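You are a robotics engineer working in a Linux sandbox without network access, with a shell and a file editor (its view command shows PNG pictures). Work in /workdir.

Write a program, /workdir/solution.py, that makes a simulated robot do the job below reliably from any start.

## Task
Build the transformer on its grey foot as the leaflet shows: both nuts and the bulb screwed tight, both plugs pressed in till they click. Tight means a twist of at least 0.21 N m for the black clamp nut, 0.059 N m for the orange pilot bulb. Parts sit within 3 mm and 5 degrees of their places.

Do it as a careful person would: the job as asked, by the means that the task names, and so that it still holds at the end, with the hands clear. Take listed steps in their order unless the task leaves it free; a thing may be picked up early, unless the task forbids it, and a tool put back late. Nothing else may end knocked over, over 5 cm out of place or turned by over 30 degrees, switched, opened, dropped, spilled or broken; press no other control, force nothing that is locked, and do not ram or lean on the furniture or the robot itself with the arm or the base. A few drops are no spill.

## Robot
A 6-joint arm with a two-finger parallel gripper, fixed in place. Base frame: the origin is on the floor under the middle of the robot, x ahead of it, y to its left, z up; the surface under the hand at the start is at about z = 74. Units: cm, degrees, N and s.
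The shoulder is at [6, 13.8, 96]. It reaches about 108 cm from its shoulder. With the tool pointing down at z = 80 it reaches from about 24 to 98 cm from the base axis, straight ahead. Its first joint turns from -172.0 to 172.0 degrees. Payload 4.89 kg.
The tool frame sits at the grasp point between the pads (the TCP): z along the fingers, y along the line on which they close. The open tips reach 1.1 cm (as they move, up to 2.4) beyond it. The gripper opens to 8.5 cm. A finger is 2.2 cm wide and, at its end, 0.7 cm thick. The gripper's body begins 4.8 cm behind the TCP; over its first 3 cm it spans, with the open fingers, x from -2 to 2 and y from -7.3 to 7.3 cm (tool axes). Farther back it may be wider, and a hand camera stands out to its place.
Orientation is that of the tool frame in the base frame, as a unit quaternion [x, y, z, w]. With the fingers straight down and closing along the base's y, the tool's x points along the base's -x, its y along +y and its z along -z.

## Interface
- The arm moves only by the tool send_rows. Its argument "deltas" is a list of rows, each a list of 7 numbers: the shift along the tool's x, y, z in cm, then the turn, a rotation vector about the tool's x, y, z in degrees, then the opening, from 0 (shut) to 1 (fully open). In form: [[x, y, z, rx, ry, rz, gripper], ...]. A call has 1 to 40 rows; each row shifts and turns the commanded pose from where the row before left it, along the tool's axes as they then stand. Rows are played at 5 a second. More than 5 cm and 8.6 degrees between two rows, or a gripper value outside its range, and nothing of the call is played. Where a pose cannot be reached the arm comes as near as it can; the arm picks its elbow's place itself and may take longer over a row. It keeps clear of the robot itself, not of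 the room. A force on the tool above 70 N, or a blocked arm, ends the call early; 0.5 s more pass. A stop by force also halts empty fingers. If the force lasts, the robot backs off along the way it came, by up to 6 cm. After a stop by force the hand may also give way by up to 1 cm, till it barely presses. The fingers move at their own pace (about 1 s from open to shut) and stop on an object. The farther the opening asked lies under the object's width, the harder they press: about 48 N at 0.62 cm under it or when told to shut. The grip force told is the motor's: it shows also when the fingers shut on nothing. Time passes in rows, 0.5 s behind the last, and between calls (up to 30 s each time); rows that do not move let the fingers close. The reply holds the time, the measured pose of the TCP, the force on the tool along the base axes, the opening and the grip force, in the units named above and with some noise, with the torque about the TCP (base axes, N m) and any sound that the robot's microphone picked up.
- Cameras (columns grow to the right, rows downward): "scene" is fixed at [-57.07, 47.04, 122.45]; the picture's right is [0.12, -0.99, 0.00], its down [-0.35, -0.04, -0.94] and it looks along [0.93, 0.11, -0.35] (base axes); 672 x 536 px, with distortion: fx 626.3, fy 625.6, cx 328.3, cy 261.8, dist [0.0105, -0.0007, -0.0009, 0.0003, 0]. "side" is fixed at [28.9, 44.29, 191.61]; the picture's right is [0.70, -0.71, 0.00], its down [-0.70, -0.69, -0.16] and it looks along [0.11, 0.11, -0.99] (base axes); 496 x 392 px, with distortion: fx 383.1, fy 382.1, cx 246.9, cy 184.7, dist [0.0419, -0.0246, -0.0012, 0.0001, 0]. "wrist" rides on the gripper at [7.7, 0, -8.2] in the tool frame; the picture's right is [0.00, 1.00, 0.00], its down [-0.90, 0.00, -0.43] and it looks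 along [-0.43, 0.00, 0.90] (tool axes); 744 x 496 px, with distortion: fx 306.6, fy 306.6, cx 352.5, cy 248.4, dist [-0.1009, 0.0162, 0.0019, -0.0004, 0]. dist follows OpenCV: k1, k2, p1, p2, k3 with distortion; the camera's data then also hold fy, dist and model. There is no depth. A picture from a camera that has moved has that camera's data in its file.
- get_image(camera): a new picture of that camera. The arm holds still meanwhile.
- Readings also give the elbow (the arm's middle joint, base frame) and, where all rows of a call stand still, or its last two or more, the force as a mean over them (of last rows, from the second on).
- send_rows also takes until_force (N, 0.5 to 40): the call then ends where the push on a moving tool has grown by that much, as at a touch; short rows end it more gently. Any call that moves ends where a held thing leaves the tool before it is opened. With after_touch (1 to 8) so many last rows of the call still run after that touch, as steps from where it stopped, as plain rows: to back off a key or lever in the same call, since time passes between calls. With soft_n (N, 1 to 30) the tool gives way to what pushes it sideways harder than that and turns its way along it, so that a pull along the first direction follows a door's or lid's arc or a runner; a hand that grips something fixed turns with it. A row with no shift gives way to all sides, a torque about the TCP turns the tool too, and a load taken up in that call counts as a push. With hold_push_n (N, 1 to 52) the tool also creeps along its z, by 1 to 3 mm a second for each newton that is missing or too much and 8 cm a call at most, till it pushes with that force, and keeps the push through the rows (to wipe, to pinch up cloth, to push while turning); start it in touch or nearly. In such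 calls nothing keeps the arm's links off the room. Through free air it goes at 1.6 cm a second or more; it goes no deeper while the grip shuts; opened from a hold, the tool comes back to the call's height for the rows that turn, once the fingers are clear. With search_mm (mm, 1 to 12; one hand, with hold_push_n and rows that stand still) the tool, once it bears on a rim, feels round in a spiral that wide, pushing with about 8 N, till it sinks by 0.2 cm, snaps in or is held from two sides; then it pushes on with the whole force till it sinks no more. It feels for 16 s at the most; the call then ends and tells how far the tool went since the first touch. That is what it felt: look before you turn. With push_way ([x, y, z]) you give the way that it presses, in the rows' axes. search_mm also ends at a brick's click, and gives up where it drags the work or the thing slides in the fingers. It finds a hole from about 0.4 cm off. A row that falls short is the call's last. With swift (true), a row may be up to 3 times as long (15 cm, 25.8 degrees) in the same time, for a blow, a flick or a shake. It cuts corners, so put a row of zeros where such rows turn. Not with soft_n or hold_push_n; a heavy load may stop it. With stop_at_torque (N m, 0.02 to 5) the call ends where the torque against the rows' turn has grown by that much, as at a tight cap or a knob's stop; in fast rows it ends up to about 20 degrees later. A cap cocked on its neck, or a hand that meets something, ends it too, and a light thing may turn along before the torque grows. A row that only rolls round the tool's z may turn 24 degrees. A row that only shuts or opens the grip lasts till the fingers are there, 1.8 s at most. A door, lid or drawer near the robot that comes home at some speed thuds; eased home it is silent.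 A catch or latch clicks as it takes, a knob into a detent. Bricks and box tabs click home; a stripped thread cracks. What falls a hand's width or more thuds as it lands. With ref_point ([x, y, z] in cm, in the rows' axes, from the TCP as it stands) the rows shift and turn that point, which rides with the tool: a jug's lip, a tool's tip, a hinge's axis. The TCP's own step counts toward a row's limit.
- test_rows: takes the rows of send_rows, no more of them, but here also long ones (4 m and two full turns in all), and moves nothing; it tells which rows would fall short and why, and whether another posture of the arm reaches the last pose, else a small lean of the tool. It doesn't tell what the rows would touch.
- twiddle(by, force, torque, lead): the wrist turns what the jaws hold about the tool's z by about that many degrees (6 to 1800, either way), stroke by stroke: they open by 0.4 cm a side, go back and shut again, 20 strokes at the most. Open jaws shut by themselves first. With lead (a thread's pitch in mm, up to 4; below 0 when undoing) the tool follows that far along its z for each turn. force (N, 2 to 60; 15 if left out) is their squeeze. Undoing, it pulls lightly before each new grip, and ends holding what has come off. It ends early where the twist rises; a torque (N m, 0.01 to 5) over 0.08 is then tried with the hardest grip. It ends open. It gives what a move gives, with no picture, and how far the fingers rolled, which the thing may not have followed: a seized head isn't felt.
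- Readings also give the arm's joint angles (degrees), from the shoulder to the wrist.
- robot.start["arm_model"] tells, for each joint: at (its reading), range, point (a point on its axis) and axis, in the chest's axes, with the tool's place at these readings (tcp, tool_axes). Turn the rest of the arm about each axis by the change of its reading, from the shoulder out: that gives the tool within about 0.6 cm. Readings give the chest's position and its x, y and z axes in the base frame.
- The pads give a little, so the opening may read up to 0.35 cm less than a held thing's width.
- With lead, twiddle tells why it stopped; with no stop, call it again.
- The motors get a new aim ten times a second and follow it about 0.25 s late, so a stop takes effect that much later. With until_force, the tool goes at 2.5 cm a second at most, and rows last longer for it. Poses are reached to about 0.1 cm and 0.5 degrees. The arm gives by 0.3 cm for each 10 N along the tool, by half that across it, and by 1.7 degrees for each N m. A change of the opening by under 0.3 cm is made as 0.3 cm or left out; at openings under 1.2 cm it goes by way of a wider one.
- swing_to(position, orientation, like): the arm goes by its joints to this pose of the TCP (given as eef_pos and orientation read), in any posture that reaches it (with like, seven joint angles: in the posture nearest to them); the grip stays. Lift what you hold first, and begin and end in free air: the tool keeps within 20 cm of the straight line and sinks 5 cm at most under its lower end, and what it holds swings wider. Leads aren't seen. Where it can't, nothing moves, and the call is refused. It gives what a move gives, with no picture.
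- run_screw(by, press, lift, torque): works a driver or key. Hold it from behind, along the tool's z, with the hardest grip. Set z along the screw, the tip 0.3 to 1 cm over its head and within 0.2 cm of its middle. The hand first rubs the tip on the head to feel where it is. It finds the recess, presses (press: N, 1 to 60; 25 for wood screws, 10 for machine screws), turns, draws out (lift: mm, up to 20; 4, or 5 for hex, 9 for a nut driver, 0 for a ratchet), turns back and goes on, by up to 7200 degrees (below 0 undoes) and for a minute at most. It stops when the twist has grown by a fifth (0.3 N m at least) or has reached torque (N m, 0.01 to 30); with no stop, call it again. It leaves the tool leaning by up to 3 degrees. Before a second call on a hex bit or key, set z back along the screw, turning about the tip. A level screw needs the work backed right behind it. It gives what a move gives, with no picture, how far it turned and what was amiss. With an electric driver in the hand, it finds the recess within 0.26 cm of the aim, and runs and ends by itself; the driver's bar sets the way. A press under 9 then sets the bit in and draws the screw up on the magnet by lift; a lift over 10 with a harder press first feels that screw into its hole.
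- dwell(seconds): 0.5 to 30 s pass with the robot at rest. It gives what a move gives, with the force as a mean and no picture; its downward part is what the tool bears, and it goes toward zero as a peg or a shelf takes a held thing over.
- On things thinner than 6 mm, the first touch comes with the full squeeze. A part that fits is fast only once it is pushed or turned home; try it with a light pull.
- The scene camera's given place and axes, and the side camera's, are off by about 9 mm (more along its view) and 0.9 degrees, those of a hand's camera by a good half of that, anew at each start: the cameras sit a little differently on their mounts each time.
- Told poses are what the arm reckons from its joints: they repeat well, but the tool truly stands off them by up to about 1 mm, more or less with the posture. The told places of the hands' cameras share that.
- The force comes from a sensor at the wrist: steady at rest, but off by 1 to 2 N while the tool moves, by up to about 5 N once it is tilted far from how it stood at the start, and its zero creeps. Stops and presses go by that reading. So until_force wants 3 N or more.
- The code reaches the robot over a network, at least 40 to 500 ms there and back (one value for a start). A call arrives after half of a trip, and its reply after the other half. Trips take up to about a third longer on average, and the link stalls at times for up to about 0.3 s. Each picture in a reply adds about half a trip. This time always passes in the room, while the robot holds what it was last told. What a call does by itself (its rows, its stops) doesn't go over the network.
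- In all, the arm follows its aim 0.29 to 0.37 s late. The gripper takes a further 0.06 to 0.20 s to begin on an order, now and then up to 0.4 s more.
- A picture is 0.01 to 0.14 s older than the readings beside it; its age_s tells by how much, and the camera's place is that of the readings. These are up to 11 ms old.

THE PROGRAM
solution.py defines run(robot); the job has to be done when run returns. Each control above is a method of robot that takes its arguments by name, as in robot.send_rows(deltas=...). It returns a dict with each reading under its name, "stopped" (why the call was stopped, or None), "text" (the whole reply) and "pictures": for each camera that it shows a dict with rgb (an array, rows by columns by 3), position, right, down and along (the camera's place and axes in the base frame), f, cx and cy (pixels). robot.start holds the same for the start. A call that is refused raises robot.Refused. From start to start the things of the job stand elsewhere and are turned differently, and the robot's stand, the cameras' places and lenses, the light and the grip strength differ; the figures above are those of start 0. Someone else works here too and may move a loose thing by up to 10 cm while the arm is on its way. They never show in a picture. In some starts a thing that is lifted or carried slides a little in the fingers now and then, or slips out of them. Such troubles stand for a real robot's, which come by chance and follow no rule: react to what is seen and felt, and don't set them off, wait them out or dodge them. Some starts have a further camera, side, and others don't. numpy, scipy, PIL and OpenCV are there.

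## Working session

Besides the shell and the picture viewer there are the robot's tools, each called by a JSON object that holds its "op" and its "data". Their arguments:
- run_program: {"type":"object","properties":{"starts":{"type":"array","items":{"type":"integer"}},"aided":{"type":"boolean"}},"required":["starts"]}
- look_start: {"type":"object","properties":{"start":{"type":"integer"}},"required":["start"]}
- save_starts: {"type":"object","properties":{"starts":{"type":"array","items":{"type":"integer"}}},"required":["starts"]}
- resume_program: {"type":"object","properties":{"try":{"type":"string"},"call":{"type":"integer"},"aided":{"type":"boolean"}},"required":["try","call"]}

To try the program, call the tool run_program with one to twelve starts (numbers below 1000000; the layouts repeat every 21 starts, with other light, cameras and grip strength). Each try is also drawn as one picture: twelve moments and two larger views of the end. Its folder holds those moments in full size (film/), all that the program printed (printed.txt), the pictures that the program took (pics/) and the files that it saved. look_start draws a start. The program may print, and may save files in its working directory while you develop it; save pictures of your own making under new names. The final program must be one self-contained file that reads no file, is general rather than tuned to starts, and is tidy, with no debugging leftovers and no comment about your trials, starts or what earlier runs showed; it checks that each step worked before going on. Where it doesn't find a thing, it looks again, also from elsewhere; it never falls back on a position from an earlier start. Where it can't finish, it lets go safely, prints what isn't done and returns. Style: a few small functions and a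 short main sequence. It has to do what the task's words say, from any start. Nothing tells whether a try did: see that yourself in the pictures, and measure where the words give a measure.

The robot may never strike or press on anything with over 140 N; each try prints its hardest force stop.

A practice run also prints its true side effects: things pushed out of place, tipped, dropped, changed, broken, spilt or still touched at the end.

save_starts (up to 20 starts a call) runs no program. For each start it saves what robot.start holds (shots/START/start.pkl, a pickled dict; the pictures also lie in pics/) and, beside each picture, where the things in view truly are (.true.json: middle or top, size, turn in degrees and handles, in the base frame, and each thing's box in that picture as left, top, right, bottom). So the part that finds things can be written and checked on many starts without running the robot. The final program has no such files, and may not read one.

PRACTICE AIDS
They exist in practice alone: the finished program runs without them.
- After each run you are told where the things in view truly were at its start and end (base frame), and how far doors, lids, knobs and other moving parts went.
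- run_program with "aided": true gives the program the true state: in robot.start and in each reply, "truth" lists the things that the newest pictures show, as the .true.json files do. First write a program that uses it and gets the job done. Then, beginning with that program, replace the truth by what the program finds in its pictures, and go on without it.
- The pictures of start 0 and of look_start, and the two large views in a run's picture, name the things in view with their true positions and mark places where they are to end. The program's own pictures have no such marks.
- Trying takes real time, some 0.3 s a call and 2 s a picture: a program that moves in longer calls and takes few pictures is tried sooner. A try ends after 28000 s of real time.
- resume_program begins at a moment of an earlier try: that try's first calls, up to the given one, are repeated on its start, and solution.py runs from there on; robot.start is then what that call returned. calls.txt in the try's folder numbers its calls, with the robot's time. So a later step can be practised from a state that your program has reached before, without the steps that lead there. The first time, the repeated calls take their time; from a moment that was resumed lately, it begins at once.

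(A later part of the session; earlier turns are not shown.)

```bash
cd /workdir && cat src/e_arm.py src/f_world.py
```

```text
from d_fit import *

# ---------------------------------------------------------------- the arm

SHOULDER = np.array([6.0, 0.0, 96.0])
UPPER_ARM, FOREARM, WRIST = 42.5, 39.2, (13.35, 10.0, 24.2)
LOWEST, HIGHEST = np.array([[-100, -90, 1, -60, 15, -168], [118, 105, 156, 265, 165, 168]])
BALLS = np.array([7.5] * 2 + [4.8] * 19)
OPEN, BENT = 8.52, 17.0      # the full opening, and the least bend that plans leave in the elbow


def upright_plane(q1):
    """Directions along and across the plane in which the arm works."""
    c, s, o = np.cos(q1), np.sin(q1), np.zeros_like(q1)
    return np.concatenate([c, s, o], -1), np.concatenate([-s, c, o], -1)


def joints_for(tools):
    """Joint angles for tool poses; the elbow reads 0 where the arm is too short."""
    x, z, wrist = tools[..., :3, 0], tools[..., :3, 2], tools[..., :3, 3] - WRIST[2] * tools[..., :3, 2] - SHOULDER
    east, north = wrist[..., :1], wrist[..., 1:2]
    q1 = np.arctan2(north, east) - np.arcsin(np.minimum(WRIST[0] / np.hypot(east, north), 1))
    ahead, across = upright_plane(q1)
    link = unit(np.cross(z, across))
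    far, high = (dot(wrist - WRIST[1] * link, axis) for axis in (ahead, UP))
    q3 = np.arccos(np.clip((far ** 2 + high ** 2 - UPPER_ARM ** 2 - FOREARM ** 2) / (2 * UPPER_ARM * FOREARM), -1, 1))
    q2 = np.arctan2(far, high) - np.arctan2(FOREARM * np.sin(q3), UPPER_ARM + FOREARM * np.cos(q3))
    q4 = q2 + q3 + np.arctan2(dot(link, UP), dot(link, ahead))
    q6 = np.arctan2(dot(x, np.cross(link, z)), -dot(x, link))
    return np.degrees(np.concatenate([q1, q2, q3, q4, np.arccos(np.clip(dot(z, across), -1, 1)), q6], -1))


def posture(joints):
    """Tool poses for rows of joint angles, and the middles of balls that cover the arm."""
    q1, q2, q3, q4, q5, q6 = np.radians(joints).T[..., None]
    ahead, across = upright_plane(q1)
    elbow = SHOULDER + UPPER_ARM * (np.sin(q2) * ahead + np.cos(q2) * UP)
    end = elbow + FOREARM * (np.sin(q2 + q3) * ahead + np.cos(q2 + q3) * UP)
    link = np.cos(q4 - q2 - q3) * ahead + np.sin(q4 - q2 - q3) * UP
    wrist = end + WRIST[0] * across + WRIST[1] * link
    z = np.cos(q5) * across + np.sin(q5) * np.cross(across, link)
    x = np.sin(q6) * np.cross(link, z) - np.cos(q6) * link
    tools = np.tile(np.eye(4), (len(x), 1, 1))
    tools[:, :3] = np.stack([x, np.cross(z, x), z, wrist + WRIST[2] * z], -1)
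    balls = [elbow + 13 * across, elbow, *(elbow + (end - elbow) * share for share in np.linspace(0.1, 1, 10)),
             *(end + step * across for step in (-2, 3, 7, 11)), *(wrist - step * link for step in (11, 7, 3, -1)), wrist - 2 * z]
    return tools, np.stack(balls, 1)


def allowed(joints):
    """Within the joints' ranges and clear of the robot's own mast."""
    return ((joints > LOWEST) & (joints < HIGHEST)).all(-1) & (joints[..., 1] > -5 - 0.27 * (102 - joints[..., 0]))


def sweep(a, b):
    """Joint angles in small steps from a to b."""
    return np.linspace(a, b, 2 + int(np.max(np.abs(b - a) / (2, 2, 3, 4, 4, 8))))


class Arm:
    def __init__(self, robot):
        self.robot, self.reading, self.opening = robot, robot.start, OPEN
        self.error, self.mounts = np.eye(4), []

    @property
    def told(self):
        return pose(self.reading["eef_pos"], Rotation.from_quat(self.reading["orientation"]).as_matrix())

    @property
    def pose(self):
        return self.told @ self.error

    def picture(self):
        """A picture of the hand's camera. From here on the tool's pose is reckoned so that it agrees with the camera's."""
        picture = self.robot.get_image(camera="wrist")["pictures"]["wrist"]
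        self.mounts.append(inv(self.told) @ camera_pose(picture))
        self.error = self.mounts[-1] @ inv(np.mean(self.mounts[:20], axis=0))
        return picture

    @property
    def width(self):
        return self.reading["gripper_width"]

    def grips(self):
        return self.width > 1 and self.reading["grip_force"] > 5

    def call(self, control, **arguments):
        self.reading = getattr(self.robot, control)(**arguments)
        return self.reading

    def rows(self, start, poses, pace=1.0):
        """Rows through the poses; at pace 1 they are as long as the robot takes them."""
        poses = [start, *poses]
        lengths = [np.max(np.divide(gap(a, b), (4.6 * pace, 8 * pace))) + 1e-6 for a, b in zip(poses, poses[1:])]
        marks = np.cumsum([0, *lengths])
        places = np.interp(np.linspace(0, marks[-1], int(marks[-1]) + 2), marks, range(len(poses)))
        path = [blend(poses[int(p)], poses[min(int(p) + 1, len(poses) - 1)], p % 1) for p in places]
        return [[*(inv(a) @ b)[:3, 3], *turn_between(a, b)] for a, b in zip(path, path[1:])]

    def play(self, rows, **options):
        """Sends rows; tells whether all of them ran."""
        for i in range(0, len(rows), 40):
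            deltas = [[*map(float, row), float(np.clip(self.opening / OPEN, 0, 1))] for row in rows[i:i + 40]]
            reading = self.call("send_rows", deltas=deltas, **options)
            if reading["stopped"] or any(key.startswith("out of reach") for key in reading):
                return False
        return True

    def move(self, *poses, pace=1.0, rest=1, **options):
        return self.play(self.rows(self.pose, poses, pace) + [[0] * 6] * rest, **options)

    def go(self, *poses, **options):
        if not self.move(*poses, **options):
            raise Trouble(f"the arm stopped on its way: {self.reading['stopped'] or 'out of reach'}")

    def set_fingers(self, opening):
        self.opening = opening
        self.play([[0] * 6] * 2)
from e_arm import *

# ---------------------------------------------------------------- free space and plans

ROOM = Body([block((-150, 150), (12, 30), (0, 120)), block((64.5, 90), (-120, 30), (0, 120)),
             block((-150, 150), (-25.5, 30), (63.5, 120)), block((-150, 150), (9, 30), (50, 120)),
             np.array([(x, y, z) for x in (-21, 21) for y, z in ((-9.65, 0), (4.4, 26.5), (9.7, 0))])])
APPROACH, MOST_LEAN = 5.0, 68


@lru_cache(None)
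def hand_points(width):
    """Points on the hand at this opening, each with the room it needs."""
    points = []
    for i, corners in enumerate(hand_solids(width)):
        hull, (step, room) = ConvexHull(corners), ((0.8, 0.12), (1.3, 0.35), (1.9, 0.8))[(i > 1) + (i > 7)]
        points += [(*p, room) for p, _ in Shape.hull_skin(hull, step)] + [(*p, room) for p in corners[hull.vertices]]
        if i < 2:
            points += [(*e[0], room) for e in Shape.hull_edges(hull, 0.5)]
    return np.array(points)


def load_points(thing, grasp):
    """Points on a held thing, in the tool's axes, each with the room it needs."""
    points = apply(inv(grasp), np.vstack([thing.shape.corners[::4], thing.shape.edge[::6]]))
    return np.c_[points, np.full(len(points), 0.2)]


def lowest(tools, points):
    return (tools[:, 2, :3] @ points[:, :3].T - points[:, 3]).min(1) + tools[:, 2, 3]


def room_at(places, needs, obstacles):
    spare = np.minimum(places[..., 2] - BENCH - needs, 2)
    needs = np.broadcast_to(needs, spare.shape)
    for body, T in obstacles:
        local = apply(inv(T), places)
        near = (np.abs(local - body.middle) < body.half + 2 + needs[..., None]).all(-1)
        if near.any():
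            spare[near] = np.minimum(spare[near], body.distance(local[near]) - needs[near])
    return spare.min(-1)


def room_for(tools, points, obstacles):
    """The room to spare, up to 2 cm, for the arm and the points that ride with the tool; below 0 out of reach."""
    joints = joints_for(tools)
    spare = np.full(len(tools), -1.0)
    able = allowed(joints)
    if able.any():
        places = points[:, :3] @ tools[able, :3, :3].transpose(0, 2, 1) + tools[able, None, :3, 3]
        spare[able] = np.min([room_at(places, points[:, 3], obstacles), room_at(posture(joints[able])[1], BALLS, obstacles),
                              np.maximum((joints[able, 2] - BENT) / 4, -0.5)], axis=0)
    return spare


def route(start, goal, points, obstacles, floor):
    """Poses of a short free way that keeps above the floor except at its ends; None if there is none."""
    ends = joints_for(np.array([start, goal]))
    steps = [*itertools.product((3, 6, 10, 15, 21), (0,), (0,)), *itertools.product((8, 16), (14,), (-50, 0, 50))]
    above = [moved(T, UP * rise - heading(bearing(T[:3, 3]) + way) * pull) for T in (start, goal) for rise, pull, way in steps]
    upright = [(q1, q2, q3, q2 + q3, 90, q6) for q1, *_, q6 in ends for q2, q3 in ((-2, 108), (-4, 122), (12, 104))]
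    stops = np.vstack([joints_for(np.array(above)), upright])
    stops = np.vstack([ends, stops[room_for(posture(stops)[0], points, obstacles) > 0.5]])
    places = posture(stops)[0][:, :3, 3]
    costs = (np.abs(stops[:, None] - stops) / (4, 5, 8, 8, 8, 8)).max(-1) + np.linalg.norm(places[:, None] - places, axis=2) / 5 + 1
    at_ends = np.clip(room_for(np.array([start, goal]), points, obstacles), -0.9, 0.6)

    @lru_cache(None)
    def leg(i, j):
        tools = posture(sweep(stops[i], stops[j]))[0][1:]
        away = tools[:, None, :3, 3] - places[:2]
        needed = np.minimum((at_ends - 0.05 + 0.2 * np.linalg.norm(away, axis=2)).min(1), 1.5)
        low = (lowest(tools, points) < floor) & (np.linalg.norm(away[..., :2], axis=2).min(1) > 5)
        return None if low.any() or (room_for(tools, points, obstacles) < needed).any() else tools

    while True:
        before, way = dijkstra(costs, indices=0, return_predecessors=True)[1], [1]
        if before[1] < 0:
            return None
        while way[0]:
            way.insert(0, before[way[0]])
        blocked = next((pair for pair in zip(way, way[1:]) if leg(*pair) is None), None)
        if blocked is None:
            return [T for pair in zip(way, way[1:]) for T in leg(*pair)][:-1] + [goal]
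        costs[blocked] = 0


@dataclass(eq=False)
class Grasp:
    pose: np.ndarray        # of the tool, in the thing's axes
    width: float
    opening: float
    cost: float


@lru_cache(None)
def grasps(thing):
    """All ways to hold a thing: from any side of a grip, deep or shallow, the fingers opened wide or barely."""
    bites = [(1.1, 0, 0), (0.7, 0, 0.1), (0.4, 0, 0.5), (0, 0, 1.5), (-0.3, 0, 3)]
    bites += [(bite, side * (1.1 - bite), cost) for bite, cost in ((0.55, 0.7), (0.35, 1.4)) for side in (1, -1)]
    found = []
    for (point, closing, width), angle, side in itertools.product(thing.grips, np.arange(0, 360, 7.5), (1, -1)):
        axes = np.c_[np.cross(side * closing, UP), side * closing, UP] @ turn(y=angle)[:3, :3]
        for (bite, aside, cost), (spare, risk) in itertools.product(bites, ((1.6, 0), (0.7, 1))):
            tool = pose(point, axes) @ shift(aside, 0, bite - 1.1 - 0.94 * finger_drop(width))
            points, pad = hand_points(width + spare), apply(pose(point, axes), (0, width / 2 - 0.15, bite - 0.5))
            if (bite >= 0 or thing.shape.distance(pad) < 0) and (thing.shape.distance(apply(tool, points[:, :3])) > points[:, 3]).all():
                found.append(Grasp(tool, width, width + spare, cost + risk + abs(point[0]) / 10))
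    return found


def holds(grasp, places, lean):
    """(cost, index) of the places at which the arm reaches a thing by this grasp within the lean, cheapest first."""
    tools = places @ grasp.pose
    leans = slant(-tools[:, :3, 2])
    if leans.min() > lean:
        return []
    joints = joints_for(tools)
    able = (leans <= lean) & allowed(joints) & (joints[:, 2] > BENT) & (lowest(tools, hand_points(grasp.width)) > BENCH)
    costs = (leans / 45) ** 2 + (joints[:, 5] / 250) ** 2 + (slant(tools[:, :3, 1]) - 90) ** 2 / 400 + 8 / joints[:, 2].clip(1)
    return sorted((costs[i], i) for i in np.flatnonzero(able))


def hidden(point, tool, obstacles):
    """Whether something stands between the hand's camera and a point."""
    return any(body.hides(apply(inv(T), [point]), apply(inv(T), (tool @ MOUNT)[:3, 3]))[0] for body, T in obstacles)


def plans(thing, starts, goals, lean, obstacles):
    """Ways to take a thing from one of the starts to one of the goals, best first: (grasp, start, goal)."""
    places = np.array([T @ twin for T in (*starts, *goals) for twin in thing.twins])
    count = len(thing.twins) * len(starts)

    def drawback(grasp, i):
        tool, middle, lift = places[i] @ grasp.pose, apply(places[i], thing.shape.middle), UP * (2.5 + thing.entry * (i >= count))
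        nearing = np.array([tool @ shift(z=-back) for back in (0, 2, APPROACH)])
        for tools, width in ((nearing, grasp.opening), (np.array([tool, moved(tool, lift)]), grasp.width)):
            if room_for(tools, hand_points(width), obstacles).min() < 0:
                return np.inf
        if i < count:
            return 0.5 * hidden(middle, nearing[-1], obstacles)
        return 1.5 * hidden(middle + lift - 2 * UP, moved(tool, lift - 2 * UP), obstacles)

    queue, rated = [], set()
    for grasp in grasps(thing) if goals else ():
        picks = holds(grasp, places[:count], MOST_LEAN)
        puts = picks and [(2 * cost, count + i) for cost, i in holds(grasp, places[count:], lean)]
        if puts:
            own = grasp.cost + thing.failures * CHANCE.random()
            heapq.heappush(queue, (own + picks[0][0] + puts[0][0], id(grasp), own, grasp, picks, puts))
    while queue:
        *_, own, grasp, picks, puts = heapq.heappop(queue)
        options = next((options for options in (puts, picks) if (grasp, options[0][1]) not in rated), None)
        if options:
            cost, i = options.pop(0)
            rated.add((grasp, i))
            bisect.insort(options, (cost + drawback(grasp, i), i))
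        else:
            yield grasp, places[picks.pop(0)[1]], places[puts[0][1]]
        if picks and picks[0][0] + puts[0][0] < np.inf:
            heapq.heappush(queue, (own + picks[0][0] + puts[0][0], id(grasp), own, grasp, picks, puts))


def detour(thing, spot, goals, obstacles):
    """Ways to put a thing down on the spot so that it can go to a goal from there, or at least lies better."""
    lying = [[resting(thing, up, spot, yaw) for yaw in range(0, 360, 30)] for up in thing.rests]
    for places in lying:
        onward = {start.tobytes(): start for _, start, _ in itertools.islice(plans(thing, places, goals, thing.lean, obstacles), 40)}
        yield from itertools.islice(plans(thing, [thing.pose], [*onward.values()], MOST_LEAN, obstacles), 4) if onward else ()
    for places in lying:
        yield from itertools.islice(plans(thing, [thing.pose], places, MOST_LEAN, obstacles), 4)


def resting(thing, up, spot, yaw):
    """The pose of a thing that lies on a spot with this direction of it up."""
    T = turn(z=yaw) @ pose(axes=Rotation.align_vectors([UP], [up])[0].as_matrix())
    middle, lowest = apply(T, thing.shape.middle), apply(T, thing.shape.corners)[:, 2].min()
    return moved(T, spot - np.r_[middle[:2], lowest])


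def settled(thing):
    """A thing's pose, laid flat where it differs from that by less than pictures can tell."""
    ups = np.array([(thing.pose @ twin)[:3, :3] @ up for twin in thing.twins for up in thing.rests])
    up, middle = ups[slant(ups).argmin()], shift(*apply(thing.pose, thing.shape.middle))
    if np.radians(slant(up)) * thing.shape.radius > 0.2 or thing.name == "bulb":
        return thing.pose
    return middle @ turn(*np.degrees(np.cross(up, UP))) @ inv(middle) @ thing.pose


def free_spot(obstacles, leaflet, near):
    """A bare place on the bench within easy reach."""
    spots = np.array([apply(leaflet, (x, y, 0)) for x in range(-44, 45, 2) for y in range(-52, -20, 2)])
    corners = [apply(T, body.skin)[:, :2] for body, T in obstacles[1:]]
    room = np.minimum(cKDTree(np.vstack(corners)).query(spots[:, :2])[0], 13)
    reach = np.linalg.norm(spots[:, :2] - SHOULDER[:2], axis=1)
    return spots[np.argmax(room - np.abs(reach - 56) / 5 - np.linalg.norm(spots - near, axis=1) / 25)]


def viewpoints(point, distance, here, earlier):
    """Tool poses from which the hand's camera sees a point; near ones with a fresh line of sight come first."""
    outward, sight = bearing(point - SHOULDER), np.array([-np.sin(np.radians(20)), 0, np.cos(np.radians(20))])
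    leans = [(0, 0), (0, -20), *itertools.product((-45, 0, 45), (20, 40))]
    tools = np.array([pose(point) @ turn(z=outward + way) @ turn(y=180 - lean) @ turn(z=roll) @ pose(-MOUNT[:3, 3] - distance * sight)
                      for way, lean in leans for roll in range(0, 360, 30)])
    lines = unit((tools @ MOUNT)[:, :3, 3] - point)
    costs = np.abs(joints_for(tools) - joints_for(here)).max(1) / 100 + (slant(lines) / 45) ** 2 + slant(-tools[:, :3, 2]) / 60
    for view in earlier:
        costs += 4 * np.clip(1 - np.linalg.norm(lines - unit(view.eye - point), axis=1) / 0.6, 0, 1)
    return tools[np.argsort(costs)]
```

```bash
cd /workdir && cat src/a_geometry.py src/b_shapes.py src/c_parts.py src/d_fit.py
```

```text
import bisect
import heapq
import itertools
from contextlib import suppress
from dataclasses import dataclass
from functools import lru_cache

import cv2
import numpy as np
from scipy import ndimage
from scipy.optimize import least_squares
from scipy.sparse.csgraph import dijkstra
from scipy.spatial import ConvexHull, cKDTree
from scipy.spatial.transform import Rotation

# ---------------------------------------------------------------- geometry (cm, degrees, 4 x 4 poses)

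BENCH = 74.0
UP = np.array([0.0, 0.0, 1.0])
CHANCE = np.random.default_rng(1)


class Trouble(Exception):
    """A step did not work out."""


def unit(v):
    v = np.asarray(v, float)
    return v / np.maximum(np.linalg.norm(v, axis=-1, keepdims=True), 1e-9)


def dot(a, b):
    return (a * b).sum(-1, keepdims=True)


def pose(place=(0, 0, 0), axes=np.eye(3)):
    T = np.eye(4)
    T[:3, :3], T[:3, 3] = axes, place
    return T


def shift(x=0.0, y=0.0, z=0.0):
    return pose((x, y, z))


def turn(x=0.0, y=0.0, z=0.0):
    return pose(axes=cv2.Rodrigues(np.radians([x, y, z]))[0])


def inv(T):
    return np.linalg.inv(T)


def apply(T, points):
    return np.asarray(points) @ T[:3, :3].T + T[:3, 3]


def moved(T, by):
    """The pose T shifted along the base axes."""
    return pose(T[:3, 3] + by, T[:3, :3])


def turn_between(A, B):
    """Rotation vector from A to B, in A's axes."""
    return np.degrees(Rotation.from_matrix(A[:3, :3].T @ B[:3, :3]).as_rotvec())


def gap(A, B):
    """Distance and angle between two poses."""
    return np.linalg.norm(A[:3, 3] - B[:3, 3]), np.linalg.norm(turn_between(A, B))


def blend(A, B, share):
    return moved(A @ turn(*turn_between(A, B) * share), (B[:3, 3] - A[:3, 3]) * share)


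def heading(degrees):
    return np.array([np.cos(np.radians(degrees)), np.sin(np.radians(degrees)), 0.0])


def bearing(v):
    return np.degrees(np.arctan2(v[1], v[0]))


def slant(v):
    """Angle of a direction from straight up."""
    return np.degrees(np.arccos(np.clip(unit(v)[..., 2], -1, 1)))
from a_geometry import *

# ---------------------------------------------------------------- shapes: unions of convex solids


def block(x, y, z, bevel=0.0):
    """Corners of a box; each extent is a half width or a (from, to) pair."""
    spans = np.array([(-e, e) if np.isscalar(e) else e for e in (x, y, z)], float)
    signs = np.array(list(itertools.product((-1, 1), repeat=3)))
    inner = spans.mean(1) + signs * (np.ptp(spans, axis=1) / 2 - bevel)
    if not bevel:
        return inner
    ways = unit([w for w in itertools.product((0, 1), repeat=3) if any(w)])
    return (inner[:, None] + bevel * signs[:, None] * ways).reshape(-1, 3)


def ring(radius, z, x=0.0, y=0.0, sides=16):
    return np.array([radius * heading((i + 0.5) * 360 / sides) + (x, y, z) for i in range(sides)])


def lathe(*profile, **where):
    """Corners of a round solid from (radius, z) pairs."""
    return np.vstack([ring(radius, z, **where) for radius, z in profile])


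def frame(outer, hole, z):
    """Four boxes around a rectangular hole; outer and hole are (x from, x to, y from, y to)."""
    (a, b, c, d), (e, f, g, h) = outer, hole
    return [block((a, b), (c, g), z), block((a, b), (h, d), z), block((a, e), (g, h), z), block((f, b), (g, h), z)]


def spaced(a, b, step):
    count = max(1, round(np.linalg.norm(b - a) / step))
    return a + (b - a) * ((np.arange(count) + 0.5) / count)[:, None]


class Body:
    """Convex solids, for tests of depth and of sight."""

    def __init__(self, solids):
        self.hulls = [ConvexHull(corners) for corners in solids]
        planes = [np.unique(hull.equations.round(5), axis=0) for hull in self.hulls]
        self.first = np.cumsum([0] + [len(p) for p in planes[:-1]])
        self.planes = np.vstack(planes).astype(np.float32)
        self.corners = np.vstack([hull.points[hull.vertices] for hull in self.hulls])
        self.middle = (self.corners.min(0) + self.corners.max(0)) / 2
        self.half = np.ptp(self.corners, axis=0) / 2
        self.radius = np.linalg.norm(self.corners - self.middle, axis=1).max()

    def heights(self, points):
        return points.astype(np.float32) @ self.planes[:, :3].T + self.planes[:, 3]

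    def distance(self, points):
        """Roughly how far each point lies outside (below 0: inside)."""
        return np.maximum.reduceat(self.heights(points), self.first, axis=-1).min(-1)

    def hides(self, points, eye, grown=-0.01):
        """Whether the body stands between each point and the eye."""
        start, end = self.heights(points) - grown, self.heights(eye) - grown
        crossing = start / np.where(start == end, 1e-9, start - end)
        enter = np.maximum.reduceat(np.where(start > 0, np.where(end > 0, 2, crossing), 0), self.first, axis=1)
        leave = np.minimum.reduceat(np.where((end > 0) & (start <= 0), crossing, 1), self.first, axis=1)
        return (enter < leave).any(1)


class Shape(Body):
    """A body with what a camera sees of it: points on its edges and coloured points on its skin."""

    def __init__(self, solids, rims=(), step=0.25, crease=53):
        super().__init__([corners for _, corners in solids])
        edges = [e for hull in self.hulls for e in self.hull_edges(hull, step)]
        edges = np.array(edges)
        edges = [*edges[self.exposed(edges)]]
        for corners, normal in rims:
            for a, b in zip(corners, np.roll(corners, 1, axis=0)):
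                edges += [(p, unit(b - a), normal, normal) for p in spaced(a, b, step)]
        self.edge, self.along, self.left, self.right = np.array(edges, float).transpose(1, 0, 2)
        bend = (self.left * self.right).sum(1)
        self.sharp = (bend < np.cos(np.radians(crease))) | (bend > 0.9999)
        skin = [(p, normal, colour) for hull, (colour, _) in zip(self.hulls, solids)
                for p, normal in self.hull_skin(hull, 2 * step)]
        points, normals, colours = map(np.array, zip(*skin))
        outside = self.distance(points + 0.05 * normals) > 0
        self.skin, self.normal, self.colour = points[outside], normals[outside], colours[outside]

    @staticmethod
    def hull_edges(hull, step):
        for i, others in enumerate(hull.neighbors):
            for k, j in enumerate(others):
                left, right = hull.equations[[i, j], :3]
                if i < j and left @ right < 0.9998:
                    a, b = hull.points[np.delete(hull.simplices[i], k)]
                    if np.linalg.norm(b - a) > 0.4 * step:
                        yield from ((p, unit(b - a), left, right) for p in spaced(a, b, step))

    @staticmethod
    def hull_skin(hull, step):
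        triangles = hull.points[hull.simplices]
        areas = np.linalg.norm(np.cross(*(triangles[:, 1:] - triangles[:, :1]).transpose(1, 0, 2)), axis=1) / 2
        count = int(hull.area / step ** 2) + 1
        which = np.searchsorted(np.cumsum(areas), (np.arange(count) + 0.5) / count * areas.sum())
        u, v = (np.arange(count) * [[0.7548777], [0.5698403]] + 0.3) % 1
        shares = np.array([1 - np.sqrt(u), np.sqrt(u) * (1 - v), np.sqrt(u) * v]).T
        return zip((triangles[which] * shares[..., None]).sum(1), hull.equations[which, :3])

    def exposed(self, edges):
        """Leaves out edges that are buried or that only seam two flush solids."""
        points, along, left, _ = edges.transpose(1, 0, 2)
        probes = [points + 0.03 * (c * left + s * np.cross(along, left))
                  for c, s, _ in map(heading, np.arange(2.5, 360, 5))]
        inside = sum(self.distance(p) < 0 for p in probes)
        return (inside != 36) & (inside < 70)

    def outline(self, eye):
        """Indices of the edge points that show from the eye, given in the shape's axes."""
        sight = unit(eye - self.edge)
        left, right = (sight * self.left).sum(1), (sight * self.right).sum(1)
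        facing = np.where(self.sharp, np.maximum(left, right) > 0.1, left * right < 0)
        chosen = np.flatnonzero(facing)
        return chosen[~self.hides(self.edge[chosen] + 0.03 * unit(self.left + self.right)[chosen], eye)]

    def face(self, eye):
        """Indices of the skin points that show from the eye."""
        chosen = np.flatnonzero((unit(eye - self.skin) * self.normal).sum(1) > 0.2)
        return chosen[~self.hides(self.skin[chosen] + 0.03 * self.normal[chosen], eye)]


def finger_drop(width):
    """How much farther than when open the finger tips reach at this opening."""
    return np.sqrt(5.715 ** 2 - (width / 2 - 0.49) ** 2) - 4.304


def hand_solids(width):
    """The gripper and its camera in the tool's axes; the first two solids are the finger tips."""
    y, z = width / 2, finger_drop(width) * 0.94
    swing = np.radians(41.1) - np.arcsin((y - 0.49) / 5.715)
    knuckle = (3.06 + 3.18 * np.cos(swing - 0.13), -8.34 + 3.18 * np.sin(swing - 0.13))

    def link(half, *joints):
        return np.array([(x, a + 0.62 * c, b + 0.62 * s) for a, b in joints for x in (-half, half)
                         for c, s, _ in map(heading, range(0, 360, 60))])

    finger = [np.vstack([block(1.1, (y, y + 0.72), (z - 2.65, z + 1.1)), block(0.8, (y, y + 1.3), (z - 2.65, z - 1.4))]),
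              link(1.35, (y + 0.8, z - 3.2), (y + 2.5, z - 4.04)),
              link(1.95, (1.27, -7.69), (y + 0.8, z - 3.38)),
              link(1.35, (y + 2.5, z - 4.04), knuckle, (3.06, -8.34))]
    camera = apply(shift(7.7, 0, -8.2) @ turn(y=-25.5), block(1.5, 1.5, (-3.2, -0.2)))
    return [*(solid * (1, side, 1) for solid in finger for side in (1, -1)),
            np.vstack([block(2.0, 2.2, (-7.8, -4.8)), block(2.0, 3.7, (-8.5, -7.0))]),
            np.vstack([block(2.0, 3.7, (-8.5, -7.4)), lathe((3.9, -9.6), (3.9, -20), sides=12)]),
            block((-5.9, -3), 1.8, (-12.3, -8.0)),
            np.vstack([camera, block((3, 4), 0.7, (-13, -11.5))])]
from b_shapes import *

# ---------------------------------------------------------------- the kit

X, Y = np.eye(3)[:2]
POST, SLOT = 8.2, 1.0
STANDS = (-7.5, -11.5), (0.5, -11.5), (7.5, -6.3)


@dataclass(eq=False)
class Thing:
    name: str
    shape: Shape
    twins: tuple = (np.eye(4),)     # turns that leave it looking the same
    rests: tuple = (UP,)            # its directions that may point up when it lies loose, the usual one first
    grips: tuple = ()               # (point, closing direction, width)
    base: "Thing" = None            # what it is built onto
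    seat: np.ndarray = None         # its pose on the base
    entry: float = 0.0              # how far it slides down into the seat
    lean: float = 25.0              # how far the hand may lean at the seat
    rise: float = 0.0               # how far over its seat it stands before it is pressed or screwed home
    torque: float = 0.0             # N m at which it counts as tight
    squeeze: float = 9.0            # how far under its width the fingers are told to go
    stands: tuple = ()              # its poses in the wooden stands of the right board
    pose: np.ndarray = None
    built: bool = False
    failures: int = 0


def spins(count, flip=False):
    return tuple(turn(z=i * 360 / count) @ turn(x=x) for x in (0, 180)[:1 + flip] for i in range(count))


def foot_shape():
    walls = frame((-6, 6, -5.4, 3.6), (-4.53, 4.53, SLOT - 1.03, SLOT + 1.03), (1.8, 3.75))
    posts = [lathe(*profile, x=x, y=SLOT) for x in (-POST, POST)
             for profile in (((0.8, 1.8), (0.8, 12.2)), ((0.4, 12.2), (0.4, 14.48), (0.28, 14.6)))]
    return Shape([("grey", s) for s in (block(11, 6.5, (0, 1.8), 0.4), *walls)] + [("iron", s) for s in posts], step=0.4)


def core_shape():
    leg = np.vstack([block((2.5, 4.5), 1, (2, 7.6)), block((2.66, 4.34), 0.84, (2, 7.8))])
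    return Shape([("iron", s) for s in (block(4.5, 1, (0, 2)), leg, leg * (-1, 1, 1))], crease=35)


def coil_shape(colour):
    layers = (colour, 2.3, (0, 0.44)), ("copper", 2.19, (0.44, 4.76)), (colour, 2.3, (4.76, 5.2))
    solids = [(c, s) for c, half, z in layers for s in frame((-half, half) * 2, (-1.05, 1.05) * 2, z)]
    return Shape(solids + [(colour, block(2.3, (-6.2, -2.3), (0, 1.8)))],
                 rims=[(ring(0.19, 1.8, x, -5, sides=10), UP) for x in (-0.95, 0.95)])


def plug_shape(colour, *more, rims=()):
    pins = [("steel", lathe((0.19, 0), (0.19, -1.1), (0.09, -1.4), x=x, sides=12)) for x in (-0.95, 0.95)]
    return Shape([(colour, block(1.8, 0.91, (0, 1.81), 0.17)), *pins, *more], rims, step=0.15)


def make_kit():
    """The foot and its parts in the order of the leaflet."""
    foot = Thing("foot", foot_shape(), built=True)
    core = Thing("core", core_shape(), spins(2), (UP, Y, X), [((3.5, 0, 6.6), Y, 2), ((3.5, 0, 6.2), X, 2), ((0, 0, 1), Y, 2)],
                 foot, shift(0, SLOT, 1.8), 1.9)
    blue, red = (Thing(colour + " coil", coil_shape(colour), rests=(UP, X, -X, -Y, -UP), base=core, seat=shift(x, 0, 2), entry=5.8,
                       grips=[((0, 0, 3.8), X, 4.6), ((0, 0, 3.8), Y, 4.6), ((0, 0, 1.4), X, 4.6)])
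                 for colour, x in (("blue", -3.5), ("red", 3.5)))
    yoke = Thing("yoke", Shape([("iron", block(4.5, 1, 1))]), [t @ turn(x=x) for t in spins(2, True) for x in (0, 90)],
                 (UP, X), [((0, 0, 0), Y, 2)], core, shift(z=8.8))
    lips = [block(1.79, (1.07, 1.59), (0.05, 0.8)) * (1, side, 1) for side in (-1, 1)]
    saddle = Thing("saddle", Shape([("black", s) for s in (block(1.79, 1.59, (0.8, 1.33)), *lips)], step=0.2), spins(2),
                   (UP, X, Y, -UP), [((0, 0, 0.7), Y, 3.2), ((0, 0, 0.7), X, 3.6)], yoke, shift(z=0.2), 0.8)
    holes = [(ring(0.42, 0.5 * side, x), side * UP) for x in (-POST, POST) for side in (-1, 1)]
    bar = Thing("bar", Shape([("steel", block(9.7, 1.21, 0.5))], holes, step=0.3), spins(2, True), (UP, Y),
                [((0, 0, 0), Y, 2.4)], foot, shift(0, SLOT, 12.7), 2.4)
    knob = Shape([("black", lathe((1.5, -0.45), (1.5, 0.8), sides=12)), ("black", lathe((0.9, -0.8), (0.9, -0.45)))],
                 [(ring(0.41, 0.8 * side), side * UP) for side in (-1, 1)], step=0.2)
    nuts = [Thing("nut", knob, spins(12), (UP, X, -UP), [((0, 0, 0), Y, 2.9), ((0, 0, 0), heading(75), 3)],
                  foot, shift(x, SLOT, 14), 1.4, 40, rise=0.68, torque=0.21)
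            for x in (-POST, POST)]
    socket = plug_shape("white", ("brass", lathe((0.8, 1.8), (0.8, 2.8))), rims=[(ring(0.5, 2.8), UP)])
    plug, holder = (Thing(name, shape, spins(2), (Y, X, -UP), [((0, 0, 0.9), X, 3.6), ((0, 0, 0.9), Y, 1.8)],
                          coil, shift(0, -5, 1.8), 1.4, 62, rise=0.58, stands=[shift(*at, 2.5) for at in STANDS[:2]])
                    for name, shape, coil in (("plug", plug_shape("yellow"), blue), ("holder", socket, red)))
    glass = lathe((0.5, 1.2), (0.92, 1.7), (0.92, 2.7), (0.67, 3.3), (0.27, 3.55))
    bulb = Thing("bulb", Shape([("steel", lathe((0.34, 0), (0.42, 0.12), (0.42, 1.2))), ("orange", glass)], step=0.15),
                 spins(24), (X,), [((0, 0, 2.2), Y, 1.84)], holder, shift(z=1.8), 1.2, 62, rise=0.5, torque=0.059, squeeze=0.3, stands=[shift(*STANDS[2], 1.35)])
    return foot, [core, blue, red, yoke, saddle, bar, *nuts, plug, holder, bulb]


def make_furniture():
    """The leaflet and the two boards with what is fixed on them."""
    sheet = np.array([(x, y, z) for x in (-21, 21) for y, z in ((-9.65, 0), (4.4, 26.5), (4.8, 26.2), (-9.2, 0))])
    plank = block(12.5, 16, (0, 0.9))
    rests = [block((x - 0.3, x + 0.3), (10, 14), (0.9, 1.7)) for x in (-5.4, 5.4)]
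    stands = [block((x - w, x + w), (y - d, y + d), (0.9, 2.5)) for (x, y), w, d in zip(STANDS, (2, 2, 1.04), (1.1, 1.1, 1.04))]
    holes = [ring(0.26, 2.5, x + side, y, sides=10) for x, y in STANDS[:2] for side in (-0.95, 0.95)] + [ring(0.46, 2.5, *STANDS[2])]
    return [Thing("leaflet", Shape([("paper", sheet)], step=1)),
            Thing("board", Shape([("wood", s) for s in (plank, *rests)], step=0.6)),
            Thing("board", Shape([("wood", s) for s in (plank, *stands)], [(hole, UP) for hole in holes], step=0.4))]
from c_parts import *

# ---------------------------------------------------------------- pictures, and poses fitted to their edges

MOUNT = shift(7.7, 0, -8.2) @ turn(y=-25.5) @ turn(z=90)


@lru_cache(None)
def hand_body(width):
    return Body(hand_solids(width)[:9])


def sample(image, at, how=cv2.INTER_LINEAR):
    """The image's values at rows of pixel places; 0 outside."""
    return cv2.remap(image, at.astype(np.float32), None, how)


def camera_pose(picture):
    return pose(picture["position"], Rotation.from_matrix(np.array([picture[a] for a in ("right", "down", "along")]).T).as_matrix())


class View:
    """A picture freed of its distortion."""

    def __init__(self, picture, tool, width, fix=np.eye(4)):
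        self.pose = camera_pose(picture) @ fix
        self.tool, self.hand = tool, (hand_body(round(width, 1)), tool)
        rows, columns = picture["rgb"].shape[:2]
        self.f, self.centre = picture["f"], np.array([picture["cx"] + 40, picture["cy"] + 20])
        lens = np.array([[self.f, 0, picture["cx"]], [0, picture.get("fy", self.f), picture["cy"]], [0, 0, 1]])
        ideal = np.array([[self.f, 0, self.centre[0]], [0, self.f, self.centre[1]], [0, 0, 1]])
        x, y = cv2.initUndistortRectifyMap(lens, np.array(picture.get("dist", np.zeros(5)), float), None, ideal,
                                           (columns + 80, rows + 40), cv2.CV_32FC1)
        self.rgb = cv2.remap(np.ascontiguousarray(picture["rgb"]), x, y, cv2.INTER_CUBIC, borderMode=cv2.BORDER_REPLICATE)
        self.valid = np.uint8((x > 2) & (x < columns - 3) & (y > 2) & (y < rows - 3))
        smooth = cv2.GaussianBlur(np.sqrt(self.rgb + np.float32(8)), (0, 0), 0.7)
        self.dx, self.dy = cv2.Sobel(smooth, -1, 1, 0, scale=1 / 8), cv2.Sobel(smooth, -1, 0, 1, scale=1 / 8)

    @property
    def eye(self):
        return self.pose[:3, 3]

    def pixels(self, points):
        seen = (points - self.eye) @ self.pose[:3, :3]
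        return seen[..., :2] / np.maximum(seen[..., 2:], 1e-3) * self.f + self.centre

    def paint(self, mask, corners):
        """Clears the mask where a convex solid covers it."""
        depth = (corners - self.eye) @ self.pose[:3, 2] - 1
        near, far = corners[depth <= 0], corners[depth > 0]
        if len(far):
            cuts = far[:, None] + (near - far[:, None]) * (depth[depth > 0, None] / np.subtract.outer(depth[depth > 0], depth[depth <= 0]))[..., None]
            cv2.fillConvexPoly(mask, cv2.convexHull(np.int32(self.pixels(np.vstack([far, *cuts])))), 0)

    def shows(self, points, blockers=()):
        """Which points lie in the picture with nothing in front of them."""
        shown = sample(self.valid, self.pixels(points)[None], cv2.INTER_NEAREST)[0] > 0
        for (body, T), grown in ((self.hand, 0.12), *((blocker, -0.02) for blocker in blockers)):
            if shown.any():
                shown[shown] = ~body.hides(apply(inv(T), points[shown]), apply(inv(T), self.eye), grown)
        return shown

    def nearest_edges(self, at, normals, reach):
        """How far along each normal an edge lies, in pixels, and how distinct it is."""
        steps = np.arange(-reach - 0.5, reach + 0.6, 0.5)
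        line = at[:, None] + steps[:, None] * normals[:, None]
        sideways = normals[:, None, ::-1] * (1, -1)
        slope = sum(sample(self.dx, line + k * sideways) * normals[:, None, :1]
                    + sample(self.dy, line + k * sideways) * normals[:, None, 1:] for k in (-1, 0, 1))
        slope = np.linalg.norm(slope / 3, axis=2)
        before, here, after = slope[:, :-2], slope[:, 1:-1], slope[:, 2:]
        merit = np.where((here >= before) & (here > after), np.sqrt(here) * np.exp(-0.5 * (steps[1:-1] / reach) ** 2), 0)
        best = np.arange(len(at)), merit.argmax(1)
        offset = steps[1:-1][best[1]] + 0.25 * (before - after)[best] / np.minimum((before - 2 * here + after)[best], -1e-6)
        return np.where(merit[best] > 0, [offset, np.clip((here[best] - 0.06) / 0.2, 0, 1)], 0)


def edge_terms(shape, T, view, reach, blockers):
    """A shape's visible edge points, how their misses change as they move, the misses, and their weights."""
    chosen = shape.outline(apply(inv(T), view.eye))
    chosen = chosen[view.shows(apply(T, shape.edge[chosen]), blockers)] if len(chosen) else chosen
    if not len(chosen):
        return np.zeros((0, 3)), np.zeros((0, 3)), np.zeros(0), np.zeros(0)
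    points = apply(T, shape.edge[chosen])
    at = view.pixels(points)
    normals = unit(view.pixels(points + 0.01 * shape.along[chosen] @ T[:3, :3].T) - at)[:, ::-1] * (1, -1)
    slopes = np.stack([dot(view.pixels(points + 0.01 * axis) - at, normals)[:, 0] / 0.01 for axis in np.eye(3)], 1)
    return points, slopes, *view.nearest_edges(at, normals, reach)


def leverage(points, slopes, T):
    """How the misses change as the points shift along and turn about the axes of T."""
    return np.c_[slopes @ T[:3, :3], np.radians(np.cross(points - T[:3, 3], slopes)) @ T[:3, :3]]


def nudge(x):
    return shift(*x[:3]) @ turn(*x[3:])


def fit(shape, guess, views, spread, blockers=(), reaches=(5, 3, 2, 1.5), axes=np.eye(3), slack=np.full(6, 1e-6)):
    """Draws a pose onto the edges in the views.

    spread tells how far it may stray from the guess along and about the axes, slack how far the camera may
    be off its place. Gives the pose, the share of its edges that were found, and the camera's correction.
    """
    pivot, x = pose(apply(guess, shape.middle), axes), np.zeros(12)
    stiffness = np.r_[spread, slack] ** -2.0
    T, cameras = guess, [view.pose for view in views]
    for reach in reaches:
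        terms = [edge_terms(shape, T, view, reach, blockers) for view in views]
        J = np.vstack([np.c_[leverage(points, slopes, pivot), -leverage(points, slopes, view.pose)]
                       for (points, slopes, _, _), view in zip(terms, views)])
        misses, weights = (np.concatenate([term[i] for term in terms]) for i in (2, 3))
        step = np.zeros(12)
        for _ in range(6):
            trust = weights / (1 + ((misses - J @ step) / (0.25 * reach + 0.1)) ** 2)
            step = np.linalg.solve(J.T * trust @ J + np.diag(stiffness), J.T @ (trust * misses) - stiffness * x)
        x += step
        T = pivot @ nudge(x[:6]) @ inv(pivot) @ guess
        for view, camera in zip(views, cameras):
            view.pose = camera @ nudge(x[6:])
    return T, (weights * (np.abs(misses - J @ step) < 1)).sum() / (len(weights) + 5), nudge(x[6:])
```

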